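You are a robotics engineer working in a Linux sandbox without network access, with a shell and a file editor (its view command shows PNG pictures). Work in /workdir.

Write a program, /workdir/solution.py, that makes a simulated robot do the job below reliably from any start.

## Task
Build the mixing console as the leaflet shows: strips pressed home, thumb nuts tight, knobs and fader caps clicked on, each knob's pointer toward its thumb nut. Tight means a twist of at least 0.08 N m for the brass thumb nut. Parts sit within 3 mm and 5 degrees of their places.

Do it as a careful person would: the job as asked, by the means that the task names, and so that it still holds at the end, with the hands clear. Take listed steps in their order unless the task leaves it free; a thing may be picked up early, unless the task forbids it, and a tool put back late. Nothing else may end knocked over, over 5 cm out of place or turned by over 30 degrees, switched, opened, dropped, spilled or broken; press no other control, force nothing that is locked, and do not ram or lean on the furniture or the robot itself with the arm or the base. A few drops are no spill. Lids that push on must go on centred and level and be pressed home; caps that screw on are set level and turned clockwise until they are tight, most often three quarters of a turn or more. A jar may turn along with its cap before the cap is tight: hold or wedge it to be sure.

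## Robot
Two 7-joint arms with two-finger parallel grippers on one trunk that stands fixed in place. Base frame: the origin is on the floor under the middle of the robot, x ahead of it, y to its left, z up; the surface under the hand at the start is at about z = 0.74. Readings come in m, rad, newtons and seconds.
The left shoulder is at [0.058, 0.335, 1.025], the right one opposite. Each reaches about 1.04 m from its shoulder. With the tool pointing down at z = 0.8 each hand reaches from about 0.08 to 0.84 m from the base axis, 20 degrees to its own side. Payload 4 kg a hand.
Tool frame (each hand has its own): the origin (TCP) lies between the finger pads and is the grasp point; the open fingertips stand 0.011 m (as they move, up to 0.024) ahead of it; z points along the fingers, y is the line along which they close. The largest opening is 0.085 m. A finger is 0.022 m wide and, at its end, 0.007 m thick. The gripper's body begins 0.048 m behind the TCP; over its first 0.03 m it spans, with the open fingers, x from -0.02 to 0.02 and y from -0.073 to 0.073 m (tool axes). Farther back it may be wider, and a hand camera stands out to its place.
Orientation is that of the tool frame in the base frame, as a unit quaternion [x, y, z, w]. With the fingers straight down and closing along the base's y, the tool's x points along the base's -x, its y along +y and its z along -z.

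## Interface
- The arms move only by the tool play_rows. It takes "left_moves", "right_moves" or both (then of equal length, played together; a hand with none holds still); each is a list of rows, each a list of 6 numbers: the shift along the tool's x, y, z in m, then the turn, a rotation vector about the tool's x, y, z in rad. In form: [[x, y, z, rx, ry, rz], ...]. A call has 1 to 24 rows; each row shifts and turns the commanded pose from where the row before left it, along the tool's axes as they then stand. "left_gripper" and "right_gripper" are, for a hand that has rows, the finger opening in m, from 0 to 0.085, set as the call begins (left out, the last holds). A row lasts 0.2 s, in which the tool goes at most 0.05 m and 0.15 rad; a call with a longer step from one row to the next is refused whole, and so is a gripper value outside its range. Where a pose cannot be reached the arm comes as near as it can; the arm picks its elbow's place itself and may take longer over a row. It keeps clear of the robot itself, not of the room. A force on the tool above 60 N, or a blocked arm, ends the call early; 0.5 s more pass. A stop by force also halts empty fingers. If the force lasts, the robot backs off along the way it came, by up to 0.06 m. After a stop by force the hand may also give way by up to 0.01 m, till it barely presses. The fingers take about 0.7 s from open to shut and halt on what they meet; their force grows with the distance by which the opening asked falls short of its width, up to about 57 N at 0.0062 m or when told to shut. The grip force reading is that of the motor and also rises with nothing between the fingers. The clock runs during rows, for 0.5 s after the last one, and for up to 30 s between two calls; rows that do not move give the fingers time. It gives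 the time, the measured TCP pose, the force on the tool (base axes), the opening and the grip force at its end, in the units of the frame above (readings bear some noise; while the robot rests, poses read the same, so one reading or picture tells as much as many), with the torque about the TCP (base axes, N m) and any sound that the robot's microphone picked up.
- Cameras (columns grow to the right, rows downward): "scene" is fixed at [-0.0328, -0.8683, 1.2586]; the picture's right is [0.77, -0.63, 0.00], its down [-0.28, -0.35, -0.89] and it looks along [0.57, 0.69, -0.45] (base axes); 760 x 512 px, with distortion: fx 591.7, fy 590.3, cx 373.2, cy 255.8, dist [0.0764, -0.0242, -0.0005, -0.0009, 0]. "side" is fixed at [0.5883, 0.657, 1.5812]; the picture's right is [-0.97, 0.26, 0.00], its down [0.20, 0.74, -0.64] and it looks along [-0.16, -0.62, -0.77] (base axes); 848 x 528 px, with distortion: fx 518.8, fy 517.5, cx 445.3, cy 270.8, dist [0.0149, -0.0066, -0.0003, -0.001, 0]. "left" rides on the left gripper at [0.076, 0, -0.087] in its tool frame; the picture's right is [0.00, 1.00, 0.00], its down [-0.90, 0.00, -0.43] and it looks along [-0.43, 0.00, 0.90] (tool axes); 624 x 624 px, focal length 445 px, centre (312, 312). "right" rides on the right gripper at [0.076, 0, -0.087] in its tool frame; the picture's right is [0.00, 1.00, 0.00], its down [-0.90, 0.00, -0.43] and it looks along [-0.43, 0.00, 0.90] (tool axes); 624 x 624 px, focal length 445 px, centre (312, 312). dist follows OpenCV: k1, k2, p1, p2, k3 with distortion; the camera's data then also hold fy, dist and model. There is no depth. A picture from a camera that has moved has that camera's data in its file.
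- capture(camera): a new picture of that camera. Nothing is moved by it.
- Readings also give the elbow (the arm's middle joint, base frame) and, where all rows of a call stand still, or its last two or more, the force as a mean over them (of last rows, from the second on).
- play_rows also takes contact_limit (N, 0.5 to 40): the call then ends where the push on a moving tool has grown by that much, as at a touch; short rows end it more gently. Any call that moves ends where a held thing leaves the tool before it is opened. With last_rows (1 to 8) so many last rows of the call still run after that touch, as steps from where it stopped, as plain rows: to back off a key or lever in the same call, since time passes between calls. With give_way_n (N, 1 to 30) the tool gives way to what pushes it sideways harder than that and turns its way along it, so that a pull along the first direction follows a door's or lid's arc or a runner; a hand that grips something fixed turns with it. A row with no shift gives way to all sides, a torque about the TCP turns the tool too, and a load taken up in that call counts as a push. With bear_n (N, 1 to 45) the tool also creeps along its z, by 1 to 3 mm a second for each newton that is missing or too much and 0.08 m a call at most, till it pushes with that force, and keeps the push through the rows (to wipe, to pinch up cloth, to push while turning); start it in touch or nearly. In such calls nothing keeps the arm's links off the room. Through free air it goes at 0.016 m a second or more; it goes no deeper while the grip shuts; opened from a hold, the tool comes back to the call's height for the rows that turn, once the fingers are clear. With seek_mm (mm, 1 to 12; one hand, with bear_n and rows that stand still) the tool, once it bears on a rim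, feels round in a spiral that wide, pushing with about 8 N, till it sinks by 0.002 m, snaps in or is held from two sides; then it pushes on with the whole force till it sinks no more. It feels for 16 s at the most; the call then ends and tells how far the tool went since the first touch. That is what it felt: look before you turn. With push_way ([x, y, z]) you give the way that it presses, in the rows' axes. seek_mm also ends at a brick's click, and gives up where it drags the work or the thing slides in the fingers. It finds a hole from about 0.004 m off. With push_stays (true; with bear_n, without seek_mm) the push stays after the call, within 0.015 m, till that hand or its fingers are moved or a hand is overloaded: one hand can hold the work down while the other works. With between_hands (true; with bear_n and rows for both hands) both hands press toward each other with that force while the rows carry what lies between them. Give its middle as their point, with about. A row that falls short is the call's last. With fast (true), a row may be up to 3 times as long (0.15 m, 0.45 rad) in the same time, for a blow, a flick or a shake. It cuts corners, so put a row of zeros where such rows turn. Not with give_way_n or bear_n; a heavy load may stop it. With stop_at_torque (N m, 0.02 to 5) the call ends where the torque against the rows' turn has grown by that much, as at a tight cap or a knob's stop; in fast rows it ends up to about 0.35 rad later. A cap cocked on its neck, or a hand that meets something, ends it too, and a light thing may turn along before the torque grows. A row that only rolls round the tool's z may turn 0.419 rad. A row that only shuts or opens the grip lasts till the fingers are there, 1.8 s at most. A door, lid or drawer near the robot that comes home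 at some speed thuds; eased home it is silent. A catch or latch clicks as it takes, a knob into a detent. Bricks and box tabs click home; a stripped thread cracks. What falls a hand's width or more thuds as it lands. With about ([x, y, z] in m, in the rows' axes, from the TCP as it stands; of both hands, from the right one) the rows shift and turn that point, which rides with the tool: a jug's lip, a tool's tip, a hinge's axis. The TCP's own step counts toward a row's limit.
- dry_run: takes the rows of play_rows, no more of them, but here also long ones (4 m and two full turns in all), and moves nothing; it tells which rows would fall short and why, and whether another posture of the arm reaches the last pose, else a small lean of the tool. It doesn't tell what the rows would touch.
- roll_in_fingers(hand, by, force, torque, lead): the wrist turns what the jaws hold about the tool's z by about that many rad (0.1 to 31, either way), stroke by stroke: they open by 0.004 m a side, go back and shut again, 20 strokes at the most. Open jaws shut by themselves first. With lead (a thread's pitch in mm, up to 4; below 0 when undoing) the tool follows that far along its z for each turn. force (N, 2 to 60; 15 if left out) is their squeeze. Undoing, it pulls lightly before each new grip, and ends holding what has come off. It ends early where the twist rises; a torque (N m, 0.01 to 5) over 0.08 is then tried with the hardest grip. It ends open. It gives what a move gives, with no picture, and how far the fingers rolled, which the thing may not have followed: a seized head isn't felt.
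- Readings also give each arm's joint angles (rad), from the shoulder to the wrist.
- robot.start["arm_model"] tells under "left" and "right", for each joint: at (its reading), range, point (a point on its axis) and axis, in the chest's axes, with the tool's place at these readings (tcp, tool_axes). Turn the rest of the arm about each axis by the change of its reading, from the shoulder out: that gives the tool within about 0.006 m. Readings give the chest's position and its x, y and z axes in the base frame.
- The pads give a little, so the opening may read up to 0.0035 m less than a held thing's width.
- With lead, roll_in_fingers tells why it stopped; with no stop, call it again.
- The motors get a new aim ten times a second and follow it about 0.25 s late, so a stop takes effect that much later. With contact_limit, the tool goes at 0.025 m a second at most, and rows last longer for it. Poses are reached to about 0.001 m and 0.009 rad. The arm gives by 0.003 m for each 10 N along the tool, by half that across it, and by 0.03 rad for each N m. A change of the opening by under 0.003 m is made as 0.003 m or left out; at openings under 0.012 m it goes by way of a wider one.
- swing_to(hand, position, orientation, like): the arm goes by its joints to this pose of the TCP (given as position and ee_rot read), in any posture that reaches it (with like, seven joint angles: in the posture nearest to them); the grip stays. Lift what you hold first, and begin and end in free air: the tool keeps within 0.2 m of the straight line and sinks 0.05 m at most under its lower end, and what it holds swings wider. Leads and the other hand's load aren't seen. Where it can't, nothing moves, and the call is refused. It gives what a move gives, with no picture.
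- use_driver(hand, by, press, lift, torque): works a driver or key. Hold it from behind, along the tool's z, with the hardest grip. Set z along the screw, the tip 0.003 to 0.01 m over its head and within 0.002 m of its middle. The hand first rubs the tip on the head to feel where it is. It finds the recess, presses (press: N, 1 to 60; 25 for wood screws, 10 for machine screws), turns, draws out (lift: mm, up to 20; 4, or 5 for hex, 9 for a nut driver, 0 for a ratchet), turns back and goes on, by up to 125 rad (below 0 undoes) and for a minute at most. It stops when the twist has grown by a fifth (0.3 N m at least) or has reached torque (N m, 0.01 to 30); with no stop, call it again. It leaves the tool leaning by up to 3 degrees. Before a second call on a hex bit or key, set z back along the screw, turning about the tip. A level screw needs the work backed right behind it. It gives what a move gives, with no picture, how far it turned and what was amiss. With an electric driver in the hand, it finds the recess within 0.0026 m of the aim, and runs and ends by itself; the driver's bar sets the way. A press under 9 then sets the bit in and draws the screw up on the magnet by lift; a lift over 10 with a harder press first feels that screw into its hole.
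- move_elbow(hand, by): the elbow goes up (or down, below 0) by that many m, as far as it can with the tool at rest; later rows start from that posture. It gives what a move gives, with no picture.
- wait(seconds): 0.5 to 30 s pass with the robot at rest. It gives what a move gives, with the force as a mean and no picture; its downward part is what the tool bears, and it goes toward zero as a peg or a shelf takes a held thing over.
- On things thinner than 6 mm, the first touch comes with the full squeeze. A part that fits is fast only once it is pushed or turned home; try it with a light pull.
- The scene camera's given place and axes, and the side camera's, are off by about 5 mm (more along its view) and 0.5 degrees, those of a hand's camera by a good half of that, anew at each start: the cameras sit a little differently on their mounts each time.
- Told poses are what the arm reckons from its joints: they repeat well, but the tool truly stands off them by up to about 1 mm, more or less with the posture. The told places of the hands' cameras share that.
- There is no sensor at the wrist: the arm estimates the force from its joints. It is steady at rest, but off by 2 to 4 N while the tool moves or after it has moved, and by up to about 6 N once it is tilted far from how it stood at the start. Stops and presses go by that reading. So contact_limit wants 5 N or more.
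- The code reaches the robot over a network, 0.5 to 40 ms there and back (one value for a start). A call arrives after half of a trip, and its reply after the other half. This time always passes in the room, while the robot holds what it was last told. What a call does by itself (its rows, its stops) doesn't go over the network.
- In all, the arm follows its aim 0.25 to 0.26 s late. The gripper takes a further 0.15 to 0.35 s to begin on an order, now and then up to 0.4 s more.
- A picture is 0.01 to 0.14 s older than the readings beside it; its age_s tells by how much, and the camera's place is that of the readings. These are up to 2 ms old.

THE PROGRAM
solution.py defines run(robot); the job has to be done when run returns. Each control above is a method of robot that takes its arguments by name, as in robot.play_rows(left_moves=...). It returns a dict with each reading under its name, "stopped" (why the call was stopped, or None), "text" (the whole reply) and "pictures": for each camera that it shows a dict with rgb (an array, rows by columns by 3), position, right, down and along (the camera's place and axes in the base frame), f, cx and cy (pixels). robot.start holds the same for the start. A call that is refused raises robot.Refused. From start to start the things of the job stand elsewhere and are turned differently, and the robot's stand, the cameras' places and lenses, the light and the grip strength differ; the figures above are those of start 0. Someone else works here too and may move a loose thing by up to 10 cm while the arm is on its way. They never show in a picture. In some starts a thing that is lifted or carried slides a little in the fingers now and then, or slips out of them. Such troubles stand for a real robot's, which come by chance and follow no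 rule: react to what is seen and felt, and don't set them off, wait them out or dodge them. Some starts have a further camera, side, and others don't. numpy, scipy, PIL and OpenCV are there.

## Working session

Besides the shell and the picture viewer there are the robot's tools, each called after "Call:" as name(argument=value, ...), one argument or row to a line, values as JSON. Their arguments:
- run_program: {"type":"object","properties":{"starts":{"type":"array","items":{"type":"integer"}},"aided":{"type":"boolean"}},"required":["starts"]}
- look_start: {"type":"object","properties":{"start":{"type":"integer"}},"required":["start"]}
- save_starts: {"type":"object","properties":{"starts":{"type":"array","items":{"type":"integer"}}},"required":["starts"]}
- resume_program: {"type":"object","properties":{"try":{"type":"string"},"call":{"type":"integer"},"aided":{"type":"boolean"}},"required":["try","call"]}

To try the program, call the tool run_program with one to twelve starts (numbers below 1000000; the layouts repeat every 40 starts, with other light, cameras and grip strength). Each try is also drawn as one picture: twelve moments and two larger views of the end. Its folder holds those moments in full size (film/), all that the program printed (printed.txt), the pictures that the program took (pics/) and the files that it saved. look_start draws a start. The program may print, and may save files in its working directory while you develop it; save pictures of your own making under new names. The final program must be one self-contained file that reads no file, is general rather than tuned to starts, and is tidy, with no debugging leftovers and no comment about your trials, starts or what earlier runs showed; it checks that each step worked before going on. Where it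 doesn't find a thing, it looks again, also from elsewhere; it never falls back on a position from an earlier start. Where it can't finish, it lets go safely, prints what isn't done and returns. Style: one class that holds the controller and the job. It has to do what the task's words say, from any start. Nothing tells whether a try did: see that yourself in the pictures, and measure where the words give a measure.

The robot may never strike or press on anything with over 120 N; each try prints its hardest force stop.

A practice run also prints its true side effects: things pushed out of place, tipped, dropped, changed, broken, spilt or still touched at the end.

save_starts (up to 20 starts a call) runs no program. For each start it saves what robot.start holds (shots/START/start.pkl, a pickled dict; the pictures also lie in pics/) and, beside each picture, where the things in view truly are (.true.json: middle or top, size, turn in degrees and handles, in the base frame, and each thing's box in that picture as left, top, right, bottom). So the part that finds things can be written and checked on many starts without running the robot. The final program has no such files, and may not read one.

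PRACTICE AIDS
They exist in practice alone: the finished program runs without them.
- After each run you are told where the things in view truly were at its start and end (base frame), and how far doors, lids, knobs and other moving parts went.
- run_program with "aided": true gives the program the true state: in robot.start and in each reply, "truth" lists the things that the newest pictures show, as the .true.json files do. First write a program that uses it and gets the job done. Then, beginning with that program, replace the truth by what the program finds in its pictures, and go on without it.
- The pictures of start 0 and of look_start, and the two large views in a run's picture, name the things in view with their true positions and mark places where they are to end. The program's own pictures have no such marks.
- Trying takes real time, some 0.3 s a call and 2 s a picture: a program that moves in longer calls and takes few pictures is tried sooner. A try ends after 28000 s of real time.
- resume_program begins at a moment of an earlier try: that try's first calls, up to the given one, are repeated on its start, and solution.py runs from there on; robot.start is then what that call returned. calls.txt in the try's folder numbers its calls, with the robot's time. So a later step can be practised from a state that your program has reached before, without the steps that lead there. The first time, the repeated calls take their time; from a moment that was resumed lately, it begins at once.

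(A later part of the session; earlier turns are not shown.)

View /workdir/dev/m.png

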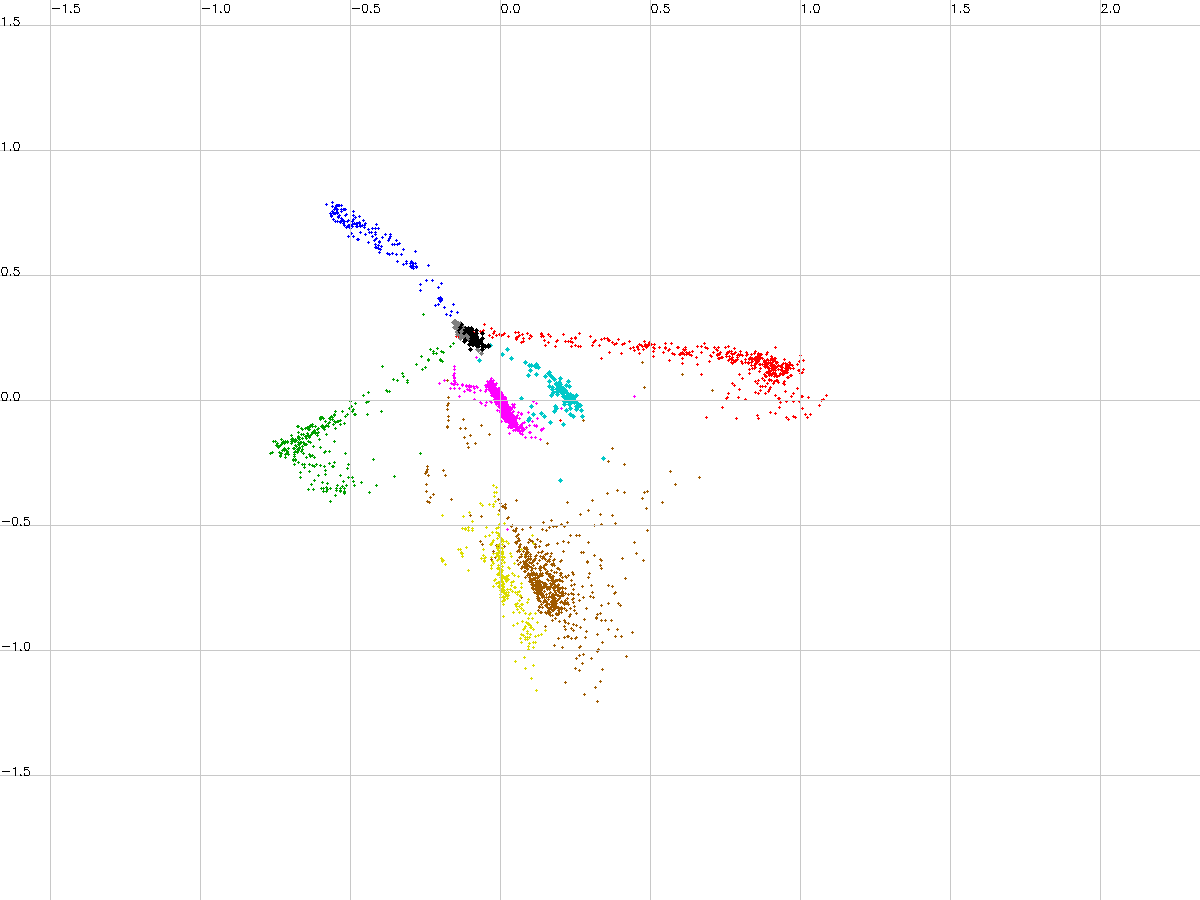

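View /workdir/dev/m2.png

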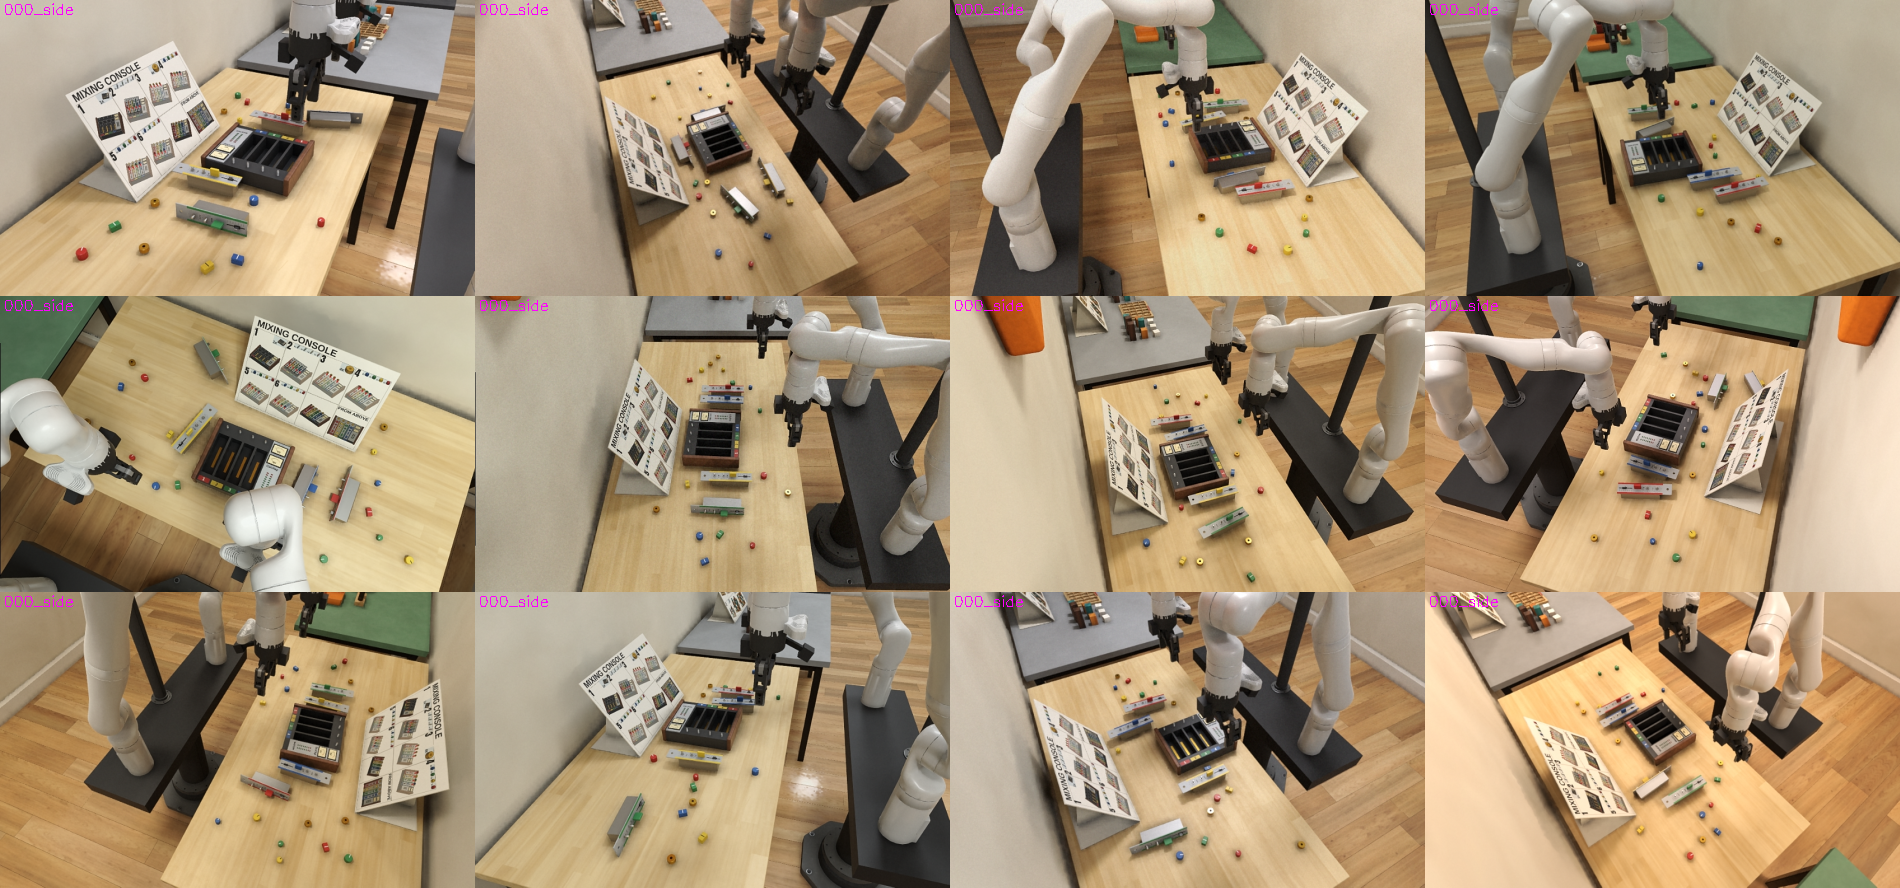

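```bash
cd /workdir; ls; ls dev runs; cat dev/base.py; cat solution.py | tail -60
```

```text
dev
pics
runs
shots
solution.py
start0
dev:
ba.py
base.py
colstat.py
crops.py
layouts.py
m.png
m1.py
m2.png
m2.py
m3.py
m4.py
meas.py
mont.py
reach.py
sheet0.png
sheet1.png
sheet2.png
sheet3.png
show.sh

runs:
002_start1
004_start0
005_start0
006_start0
007_start0
import numpy as np, cv2, pickle, json, time
from scipy.spatial.transform import Rotation as Rot
np.set_printoptions(suppress=True,linewidth=200)
def rot(v): return cv2.Rodrigues(np.array(v,float))[0]
def rvec(R): return Rot.from_matrix(R).as_rotvec()
def down(yaw, pitch=0.0):
    R0=np.array([[-1,0,0],[0,1,0],[0,0,-1.]])
    return rot([0,0,yaw])@R0@rot([0,pitch,0])
CAM=np.array([0.076,0,-0.087]); CAMR=np.array([[0,1,0],[-0.903,0,-0.4296],[-0.4296,0,0.903]]).T
MODEL={'left': {'at': [-0.3461, 0.32812, -1.02329, 1.45142, 0.27943, 1.51739, 2.47261], 'range': [[-3.05433, 3.05433], [-2.19911, 2.19911], [-3.05433, 3.05433], [0.03491, 2.53073], [-3.05433, 3.05433], [-2.04204, 2.04204], [-3.05433, 3.05433]], 'point': [[0.06, 0.33, -0.1284], [0.0582, 0.3351, 0.0], [0.1198, 0.3641, 0.1992], [0.1799, 0.3822, 0.4001], [0.3395, 0.2484, 0.3906], [0.4225, 0.1828, 0.3849], [0.4223, 0.1827, 0.2174]], 'axis': [[0.0, 0.0, -1.0], [-0.3393, 0.9407, 0.0], [0.3032, 0.1093, 0.9466], [0.5838, 0.7639, -0.2752], [0.7839, -0.6185, -0.0538], [0.6194, 0.7851, 0.0003], [-0.0001, 0.0005, -1.0]], 'slides': [False, False, False, False, False, False, False], 'tcp': [0.4223, 0.1828, 0.0754], 'tool_axes': [[-1.0, -0.0011, 0.0001], [-0.0011, 1.0, 0.0005], [-0.0001, 0.0005, -1.0]]}, 'right': {'at': [-0.20525, 0.29845, -0.83915, 1.42803, 0.22113, 1.5118, 2.51659], 'range': [[-3.05433, 3.05433], [-2.19911, 2.19911], [-3.05433, 3.05433], [0.03491, 2.53073], [-3.05433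, 3.05433], [-2.04204, 2.04204], [-3.05433, 3.05433]], 'point': [[0.06, -0.33, -0.1284], [0.0589, -0.3353, 0.0], [0.1182, -0.3541, 0.2011], [0.1751, -0.3616, 0.4036], [0.3404, -0.2349, 0.3928], [0.426, -0.1729, 0.3866], [0.426, -0.1727, 0.2192]], 'axis': [[0.0, 0.0, 1.0], [0.2038, 0.979, 0.0], [-0.2878, 0.0599, -0.9558], [-0.5602, 0.799, 0.2188], [-0.8098, -0.5838, 0.0584], [-0.5848, 0.8112, -0.0002], [-0.0006, -0.0001, 1.0]], 'slides': [False, False, False, False, False, False, False], 'tcp': [0.4261, -0.1727, 0.0771], 'tool_axes': [[-1.0, 0.0004, -0.0006], [0.0004, 1.0, 0.0001], [0.0006, 0.0001, -1.0]]}}
class B:
    def __init__(s,robot):
        s.r=robot; s.last=robot.start; s.n=0; s.model=robot.start.get('arm_model') or MODEL
        s.chest=np.array(robot.start['chest position'])
    def fk(s,h,q):
        m=s.model[h]; R=np.eye(3); t=s.chest.copy(); ax=[];pt=[]
        for a,p,at,qi in zip(np.array(m['axis']),np.array(m['point']),m['at'],q):
            ax.append(R@a);pt.append(R@p+t)
            Rj=rot(a*(qi-at)); t=t+R@(p-Rj@p); R=R@Rj
        return R@m['tcp']+t,R@np.array(m['tool_axes']).T,np.array(ax),np.array(pt)
    def ik(s,h,p,R,q3=-0.2):
        m=s.model[h]; lim=np.array(m['range']); sg=1 if h=='left' else -1
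        q=np.array([0,0.7,q3,1.4,0,1.1,0.])
        for it in range(60):
            p1,R1,ax,pt=s.fk(h,q)
            if it==0:
                q[0]+=(np.arctan2(*(p-pt[1])[1::-1])-np.arctan2(*(p1-pt[1])[1::-1]))*ax[0,2]
                p1,R1,ax,pt=s.fk(h,q); q[6]+=np.arctan2(np.cross(R1[:,0],R[:,0])@ax[6],R1[:,0]@R[:,0]); continue
            e=np.r_[p-p1,0.3*rvec(R@R1.T)]
            if np.abs(e).max()<2e-4: return q
            J=np.vstack([np.cross(ax,p1-pt).T,0.3*ax.T]); J[:,2]=0
            d=J.T@np.linalg.solve(J@J.T+1e-4*np.eye(6),e)
            q=q+d*min(1,0.4/np.abs(d).max()); q[6]=(q[6]+np.pi)%(2*np.pi)-np.pi
            q[:6]=np.clip(q[:6],lim[:6,0]+0.02,lim[:6,1]-0.02)
        return None
    def pose(s,h):
        return np.array(s.last[h+'_position']),Rot.from_quat(s.last[h+'_ee_rot']).as_matrix()
    def call(s,name,**k):
        o=getattr(s.r,name)(**k)
        if 'left_position' in o: s.last=o
        return o
    def report(s,tag,h,p,R,o,t0):
        p1,R1=s.pose(h)
        print(tag,h,np.round(p,4),'err',np.round((p1-p)*1000,1),np.round(np.degrees(rvec(R1@R.T)),2),o['stopped'],o[h+'_joint angles'],'F',o[h+'_wrist_force'],'w',o[h+'_width'],o[h+'_grasp_force'],'t',o['time_s'],'real %.1f'%(time.time()-t0))
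    def swing(s,h,p,R):
        p=np.array(p,float); q=s.ik(h,p,R); t0=time.time()
        if q is None: print('no ik',p); return None
        try: o=s.call('swing_to',hand=h,position=p.tolist(),orientation=Rot.from_matrix(R).as_quat().tolist(),like=np.clip(q,-3.05,3.05).tolist())
        except s.r.Refused as e: print('refused',e,np.round(q,2)); return None
        s.report('swing',h,p,R,o,t0); print('    ik',np.round(q,3))
        return o
    def goto(s,h,p,R,grip=None,step=0.045,hold=0,**k):
        p0,R0=s.pose(h); p=np.array(p,float); t0=time.time()
        rv=rvec(R0.T@R)
        n=max(1,int(np.ceil(max(np.linalg.norm(p-p0)/step,np.linalg.norm(rv)/0.14))))
        rows=[];Rc=R0
        for i in range(n):
            rows.append([float(v) for v in list(Rc.T@(p-p0)/n)+list(rv/n)]); Rc=Rc@rot(rv/n)
        rows+=[[0.0]*6]*hold
        for i in range(0,len(rows),24):
            a={h+'_moves':rows[i:i+24]}
            if grip is not None: a[h+'_gripper']=grip
            o=s.call('play_rows',**a,**k)
        s.report('goto',h,p,R,o,t0)
        return o
    def still(s,h,n=1,grip=None,**k):
        a={h+'_moves':[[0.0]*6]*n}; t0=time.time(); p,R=s.pose(h)
        if grip is not None: a[h+'_gripper']=grip
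        o=s.call('play_rows',**a,**k); s.report('still',h,p,R,o,t0); return o
    def look(s,h,target,dist,yaw,tilt=0.444,name=None):
        R=down(yaw,0.444-tilt)
        along=R@CAMR[:,2]
        p=np.array(target)-along*dist-R@CAM
        if s.swing(h,p,R) is None: return None
        return s.snap(h,name)
    def snap(s,h,name=None):
        t0=time.time()
        o=s.r.capture(camera=h)
        pic=o['pictures'][h]
        if name:
            cv2.imwrite(name+'.png',pic['rgb'][:,:,::-1]); pickle.dump(dict(pic,truth=o.get('truth'),tcp=s.pose(h) if h in('left','right') else None,reading={k:v for k,v in s.last.items() if k not in('pictures','truth')}),open(name+'.pkl','wb'))
        return o

def extra(o,h='right'):
    print('   >>',[l[:150] for l in o['text'].split('\n') if not l.startswith(('left','right','chest','time_s'))], o[h+'_position'],o[h+'_moment'],o[h+'_joint angles'][6],o['time_s'])
def axes(yaw):
    a=np.radians(yaw); return np.array([np.cos(a),np.sin(a),0]),np.array([-np.sin(a),np.cos(a),0])
Z=np.array([0,0,1.])
        return s.snap(h,name)
    def snap(s,h,name=None):
        t0=time.time()
        o=s.r.capture(camera=h)
        pic=o['pictures'][h]
        if name:
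            cv2.imwrite(name+'.png',pic['rgb'][:,:,::-1]); pickle.dump(dict(pic,truth=o.get('truth'),tcp=s.pose(h) if h in('left','right') else None,reading={k:v for k,v in s.last.items() if k not in('pictures','truth')}),open(name+'.pkl','wb'))
        return o

def extra(o,h='right'):
    print('   >>',[l[:150] for l in o['text'].split('\n') if not l.startswith(('left','right','chest','time_s'))], o[h+'_position'],o[h+'_moment'],o[h+'_joint angles'][6],o['time_s'])
def axes(yaw):
    a=np.radians(yaw); return np.array([np.cos(a),np.sin(a),0]),np.array([-np.sin(a),np.cos(a),0])
Z=np.array([0,0,1.])
def run(robot):
    b=B(robot); h='right'
    cx,cy=axes(-89.26); C=np.array([0.587,-0.094,0.74])-0.0004*cx
    S=C+0.036*cx+0.0093*cy+0.01*Z
    for i in range(3):
        o=b.call('roll_in_fingers',hand=h,by=8.0,force=20,torque=0.15,lead=1.0); extra(o); print(o['text'][-500:])
        if 'rolled: 8' not in o['text']: break
    b.still(h,1,0.0)
    for i in range(3):
        o=b.call('play_rows',right_moves=[[0,0,0,0,0,0.03]]*10,stop_at_torque=0.15); extra(o); print(o['right_wrist_force'])
    b.still(h,1,0.036)
    p1,R1=b.pose(h); b.goto(h,p1+0.06*Z,R1); b.snap(h,'b5')
    # knob
    p=np.array([0.6033,-0.3697,0.768]); R=down(np.radians(-93.5))
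    R=down(np.radians(-3.5))
    b.swing(h,p+0.12*Z,R); b.goto(h,p+0.04*Z,R,grip=0.03,hold=3); b.snap(h,'c0'); b.goto(h,p,R,step=0.02)
    extra(b.still(h,1,0.0)); b.snap(h,'c1')
    b.goto(h,p+0.12*Z,R,step=0.03)
    R=down(np.radians(180.74)); p=S+0.009*cy+(0.043+0.028)*Z
    b.swing(h,p+0.06*Z,R)
    extra(b.goto(h,p+0.03*Z,R,hold=3)); b.snap(h,'c2')
    extra(b.goto(h,p+0.015*Z,R,hold=3))
    extra(b.goto(h,p-0.003*Z,R,step=0.002,contact_limit=6)); b.snap(h,'c3')
    for F in (10,20,30,40):
        extra(b.still(h,8,bear_n=F))
    b.snap(h,'c4')
    b.still(h,1,0.036); b.goto(h,p+0.05*Z,R); b.still(h,3); b.snap(h,'c5')
    # cap
    p=np.array([0.781,-0.0648,0.768]); R=down(np.radians(107.5))
    b.swing('right',[0.5,-0.4,1.0],down(0))
    h='left'
    print(b.ik('left',p,R),b.ik('right',p,R))
    h='right'
    p=np.array([0.428,0.354,0.768]); h='left'; R=down(np.radians(34))
    b.swing(h,p+0.12*Z,R); b.goto(h,p+0.04*Z,R,grip=0.04,hold=3); b.snap(h,'d0'); b.goto(h,p,R,step=0.02)
    extra(b.still(h,1,0.0),h); b.snap(h,'d1')
    b.goto(h,p+0.12*Z,R,step=0.03)
    R=down(np.radians(180.74)); p=S+0.0412*cy+(0.043+0.028)*Z
    b.swing(h,p+0.06*Z,R)
    extra(b.goto(h,p+0.03*Z,R,hold=3),h); b.snap(h,'d2')
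    extra(b.goto(h,p+0.015*Z,R,hold=3),h)
    extra(b.goto(h,p-0.003*Z,R,step=0.002,contact_limit=6),h); b.snap(h,'d3')
    for F in (10,20,30,40):
        extra(b.still(h,8,bear_n=F),h)
    b.snap(h,'d4')
    b.still(h,1,0.036); b.goto(h,p+0.05*Z,R); b.still(h,3); b.snap(h,'d5')
```

```bash
cd /workdir; cat dev/mont.py dev/show.sh dev/ba.py dev/meas.py dev/layouts.py; cat shots/0/pics/000_right.true.json | head -80; cat shots/0/pics/000_right.json
```

```text
import sys,cv2,numpy as np
# mont.py out cols scale rot files...
out,cols,sc,rot=sys.argv[1],int(sys.argv[2]),float(sys.argv[3]),int(sys.argv[4])
ims=[]
for f in sys.argv[5:]:
    im=cv2.imread(f)
    if rot: im=im[::-1,::-1].copy()
    im=cv2.resize(im,None,fx=sc,fy=sc,interpolation=cv2.INTER_CUBIC if sc>1 else cv2.INTER_AREA)
    cv2.putText(im,f.split('/')[-1][:-4],(3,14),0,0.5,(255,0,255),1)
    ims.append(im)
h=max(i.shape[0] for i in ims);w=max(i.shape[1] for i in ims)
rows=(len(ims)+cols-1)//cols
o=np.zeros((rows*h,cols*w,3),np.uint8)
for k,i in enumerate(ims): o[k//cols*h:k//cols*h+i.shape[0],k%cols*w:k%cols*w+i.shape[1]]=i
cv2.imwrite(out,o)
sed -E "s/\"(right|left) joints allow a turn about the tool's z of: \[[-0-9., ]*\]\",? ?//; s/\[(-?[0-9.]+, ){6}-?[0-9.]+\]//; s/the force on the tool changed by as much as was asked[^\"]* got/TOUCH/" $1/printed.txt | grep -v '    ik' | cut -c1-${2:-300}
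import numpy as np, cv2, pickle, glob, sys
from scipy.optimize import least_squares
from scipy.sparse import lil_matrix
from scipy.spatial.transform import Rotation as Rot
np.set_printoptions(suppress=True,linewidth=200,precision=4)
fs=sorted(glob.glob(sys.argv[1]+'/v*.pkl')); V=[pickle.load(open(f,'rb')) for f in fs]
def camR(v):
    M=np.array([v['right'],v['down'],v['along']]).T; u,s,vt=np.linalg.svd(M); return u@vt
Rs=np.array([camR(v) for v in V]); Ps=np.array([v['position'] for v in V])
print('told mount',np.array([v['tcp'][1].T@(v['position']-v['tcp'][0]) for v in V]).mean(0),np.array([v['tcp'][1].T@(v['position']-v['tcp'][0]) for v in V]).std(0))
print(np.array([v['tcp'][1].T@camR(v) for v in V]).mean(0))
sift=cv2.SIFT_create(3000,contrastThreshold=0.02,enable_precise_upscale=True); K=[];D=[]
for v in V:
    m=np.full((624,624),255,np.uint8); m[375:,:185]=0; m[375:,440:]=0; m[600:]=0
    k,d=sift.detectAndCompute(cv2.cvtColor(v['rgb'],cv2.COLOR_RGB2GRAY),m); K.append(np.array([p.pt for p in k])); D.append(d)
f=444.9
def rays(i,uv): 
    r=np.c_[(uv-312)/f,np.ones(len(uv))]@Rs[i].T; return r/np.linalg.norm(r,axis=1)[:,None]
obs=[];X=[]
bf=cv2.BFMatcher()
for i in range(len(V)):
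    for j in range(i+1,len(V)):
        ms=[a for a,b in bf.knnMatch(D[i],D[j],2) if a.distance<0.7*b.distance]
        if len(ms)<5: continue
        a=K[i][[m.queryIdx for m in ms]];b=K[j][[m.trainIdx for m in ms]]
        ra,rb=rays(i,a),rays(j,b); w=Ps[j]-Ps[i]; c=(ra*rb).sum(1)
        ta=(ra@w-c*(rb@w))/(1-c*c+1e-9); tb=(c*(ra@w)-rb@w)/(1-c*c+1e-9)
        A=Ps[i]+ra*ta[:,None];B=Ps[j]+rb*tb[:,None]
        ok=(np.linalg.norm(A-B,axis=1)<0.012)&(A[:,2]>0.71)&(A[:,2]<0.83)
        for k in np.where(ok)[0][:60]: obs.append((i,j,*a[k],*b[k])); X.append((A[k]+B[k])/2)
obs=np.array(obs); print(len(obs))
I=obs[:,0].astype(int);J=obs[:,1].astype(int)
def poses(x):
    R=Rs@Rot.from_rotvec(x[3:6]).as_matrix(); P=Ps+Rs@x[:3]
    d=x[9:].reshape(-1,6)
    if len(d): R=Rot.from_rotvec(d[:,3:]).as_matrix()@R; P=P+d[:,:3]
    return R,P
def res(x,full=False):
    R,P=poses(x); ff=f+x[6]*1000; c=312+x[7:9]*0-0.5
    ra=np.einsum('nij,nj->ni',R[I],np.c_[(obs[:,2:4]-c)/ff,np.ones(len(I))]); rb=np.einsum('nij,nj->ni',R[J],np.c_[(obs[:,4:6]-c)/ff,np.ones(len(I))])
    ra/=np.linalg.norm(ra,axis=1)[:,None]; rb/=np.linalg.norm(rb,axis=1)[:,None]
    w=P[J]-P[I]; n=np.cross(ra,rb); e=(n*w).sum(1)/np.sqrt((np.cross(w,ra)**2).sum(1)+(np.cross(w,rb)**2).sum(1))*ff
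    if full: return e
    d=x[9:].reshape(-1,6)
    return np.r_[e/0.3,(d[:,:3]/0.0004).ravel(),(d[:,3:]/0.001).ravel(),x[:3]/0.005,x[6]*1000/FS,x[7:9]]
for FS in (0.001,10):
    r=least_squares(res,np.zeros(9),loss='cauchy',x_scale=0.001); print('mount only',r.x*1000,np.median(np.abs(res(r.x,True))))
    r=least_squares(res,np.r_[r.x,np.zeros(6*len(V))],loss='cauchy',x_scale=0.001,max_nfev=40); print('all',r.x[:9]*1000,np.median(np.abs(res(r.x,True))))
    print(r.x[9:].reshape(-1,6).std(0)*1000)
    if FS<1:
        R,P=poses(r.x); pickle.dump({fs[i].split('/')[-1][:-4]:dict(R=R[i],P=P[i],rgb=V[i]['rgb']) for i in range(len(V))},open(sys.argv[1]+'/ba.pkl','wb'))
import numpy as np, cv2, pickle
np.set_printoptions(suppress=True,linewidth=200,precision=4)
V=pickle.load(open('/workdir/runs/005_start0/ba.pkl','rb')); f=444.9
def proj(v,X):
    c=(X-v['P'])@v['R']; return c[...,:2]/c[...,2:]*f+311.5
def ortho(v,O,ex,ey,xr,yr,res):
    xs=np.arange(xr[0],xr[1],res)+res/2; ys=np.arange(yr[1],yr[0],-res)-res/2
    X=np.array(O)+xs[None,:,None]*np.array(ex)+ys[:,None,None]*np.array(ey)
    uv=proj(v,X).astype(np.float32)
    m=np.ones((624,624),np.uint8); m[375:,:185]=0; m[375:,440:]=0; m[600:]=0
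    return cv2.remap(v['rgb'],uv[...,0],uv[...,1],cv2.INTER_CUBIC),cv2.remap(m,uv[...,0],uv[...,1],cv2.INTER_NEAREST)>0
def axes(yaw):
    a=np.radians(yaw); return np.array([np.cos(a),np.sin(a),0]),np.array([-np.sin(a),np.cos(a),0])
def stack(names,O,yaw,xr,yr,res):
    ex,ey=axes(yaw); A=[ortho(V[n],O,ex,ey,xr,yr,res) for n in names]
    I=np.array([a for a,_ in A],np.float32); M=np.array([m for _,m in A]); I[~M]=np.nan
    return I
def sweep(names,O,yaw,xr,yr,zs,res=0.0003):
    out=[]
    for z in zs:
        I=stack(names,[O[0],O[1],z],yaw,xr,yr,res).mean(3); I=I-np.nanmean(I,axis=(1,2),keepdims=True)
        out.append(np.nanmean(np.abs(I-np.nanmedian(I,0))))
    return zs[int(np.argmin(out))]
def grid(im,xr,yr,res,step=0.01):
    im=np.ascontiguousarray(np.nan_to_num(im).astype(np.uint8)[:,:,::-1]); o=im.copy()
    for x in np.arange(np.ceil(xr[0]/step)*step,xr[1],step):
        u=int(round((x-xr[0])/res-0.5)); cv2.line(o,(u,0),(u,o.shape[0]),(255,0,255),1); cv2.putText(im,'%d'%round(x*1000),(u+1,10),0,0.35,(255,255,0),1); cv2.putText(o,'%d'%round(x*1000),(u+1,10),0,0.35,(255,255,0),1)
    for y in np.arange(np.ceil(yr[0]/step)*step,yr[1],step):
        u=int(round((yr[1]-y)/res-0.5)); cv2.line(o,(0,u),(o.shape[1],u),(255,0,255),1); cv2.putText(im,'%d'%round(y*1000),(1,u-2),0,0.35,(255,255,0),1); cv2.putText(o,'%d'%round(y*1000),(1,u-2),0,0.35,(255,255,0),1)
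    return cv2.addWeighted(im,0.7,o,0.3,0)
import json,glob,pickle
for s in range(40):
    th=json.load(open(f'shots/{s}/pics/000_scene.true.json'))['things']
    d=pickle.load(open(f'shots/{s}/start.pkl','rb'))
    print(s, 'L',d['left_position'],'R',d['right_position'], list(d['pictures']), len(th), d['chest position'])
    for t in th:
        if 'frame' in t['name'] or 'strip' in t['name']:
            print('    ',t['name'],t['centre'],t['size'],t['yaw'],t['tilt'],t['foot_top_z'])
{"time_s": 0.0, "things": [{"name": "console frame", "centre": [0.587, -0.094, 0.772], "size": [0.252, 0.209, 0.064], "yaw": -89.0, "tilt": 0, "foot_top_z": [0.74, 0.804], "box": [263, 244, 533, 437]}, {"name": "red channel strip", "centre": [0.434, -0.517, 0.76], "size": [0.041, 0.18, 0.065], "yaw": 179.0, "tilt": 84, "foot_top_z": [0.736, 0.783], "box": [0, 165, 62, 223]}, {"name": "yellow channel strip", "centre": [0.63, 0.101, 0.772], "size": [0.041, 0.18, 0.065], "yaw": -89.0, "tilt": 0, "foot_top_z": [0.74, 0.805], "box": [525, 303, 603, 441]}, {"name": "green channel strip", "centre": [0.419, 0.052, 0.76], "size": [0.041, 0.18, 0.065], "yaw": 1.0, "tilt": 84, "foot_top_z": [0.736, 0.783], "box": [452, 147, 624, 223]}, {"name": "blue channel strip", "centre": [0.626, -0.266, 0.772], "size": [0.041, 0.18, 0.065], "yaw": -91.0, "tilt": 0, "foot_top_z": [0.74, 0.805], "box": [204, 300, 252, 445]}, {"name": "brass thumb nut", "centre": [0.728, -0.361, 0.747], "size": [0.021, 0.02, 0.015], "yaw": 172.0, "tilt": 0, "foot_top_z": [0.74, 0.755], "box": [169, 425, 175, 442]}, {"name": "brass thumb nut", "centre": [0.556, -0.335, 0.747], "size": [0.021, 0.02, 0.015], "yaw": -86.0, "tilt": 0, "foot_top_z": [0.74, 0.755], "box": [155, 299, 178, 321]}, {"name": "brass thumb nut", "centre": [0.719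, 0.194, 0.747], "size": [0.021, 0.02, 0.015], "yaw": 16.0, "tilt": 0, "foot_top_z": [0.74, 0.755], "box": [596, 418, 618, 437]}, {"name": "brass thumb nut", "centre": [0.614, 0.281, 0.747], "size": [0.021, 0.02, 0.015], "yaw": 91.0, "tilt": 0, "foot_top_z": [0.74, 0.755]}, {"name": "large red knob", "centre": [0.436, 0.41, 0.749], "size": [0.022, 0.021, 0.018], "yaw": -125.0, "tilt": 0, "foot_top_z": [0.74, 0.758]}, {"name": "large yellow knob", "centre": [0.519, -0.476, 0.749], "size": [0.022, 0.021, 0.018], "yaw": 96.0, "tilt": 0, "foot_top_z": [0.74, 0.758], "box": [14, 266, 44, 291]}, {"name": "large green knob", "centre": [0.447, -0.189, 0.749], "size": [0.022, 0.021, 0.018], "yaw": -22.0, "tilt": 0, "foot_top_z": [0.74, 0.758], "box": [286, 198, 309, 224]}, {"name": "large blue knob", "centre": [0.428, 0.354, 0.749], "size": [0.022, 0.021, 0.018], "yaw": 124.0, "tilt": 0, "foot_top_z": [0.74, 0.758]}, {"name": "small red knob", "centre": [0.4, 0.23, 0.749], "size": [0.016, 0.015, 0.018], "yaw": 87.0, "tilt": 0, "foot_top_z": [0.74, 0.758]}, {"name": "small yellow knob", "centre": [0.654, -0.451, 0.749], "size": [0.016, 0.015, 0.018], "yaw": 99.0, "tilt": 0, "foot_top_z": [0.74, 0.758], "box": [71, 375, 91, 394]}, {"name": "small green knob", "centre": [0.594, -0.529, 0.749], "size": [0.016, 0.015, 0.018], "yaw": -52.0, "tilt": 0, "foot_top_z": [0.74, 0.758], "box": [0, 331, 12, 350]}]}{"position": [0.3498, -0.1725, 1.1879], "right": [0.0009, 1.0, 0.0001], "down": [0.903, -0.0009, 0.4296], "along": [0.4296, -0.0002, -0.903], "f": 444.9, "cx": 312.0, "cy": 312.0, "age_s": 0.048}
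```

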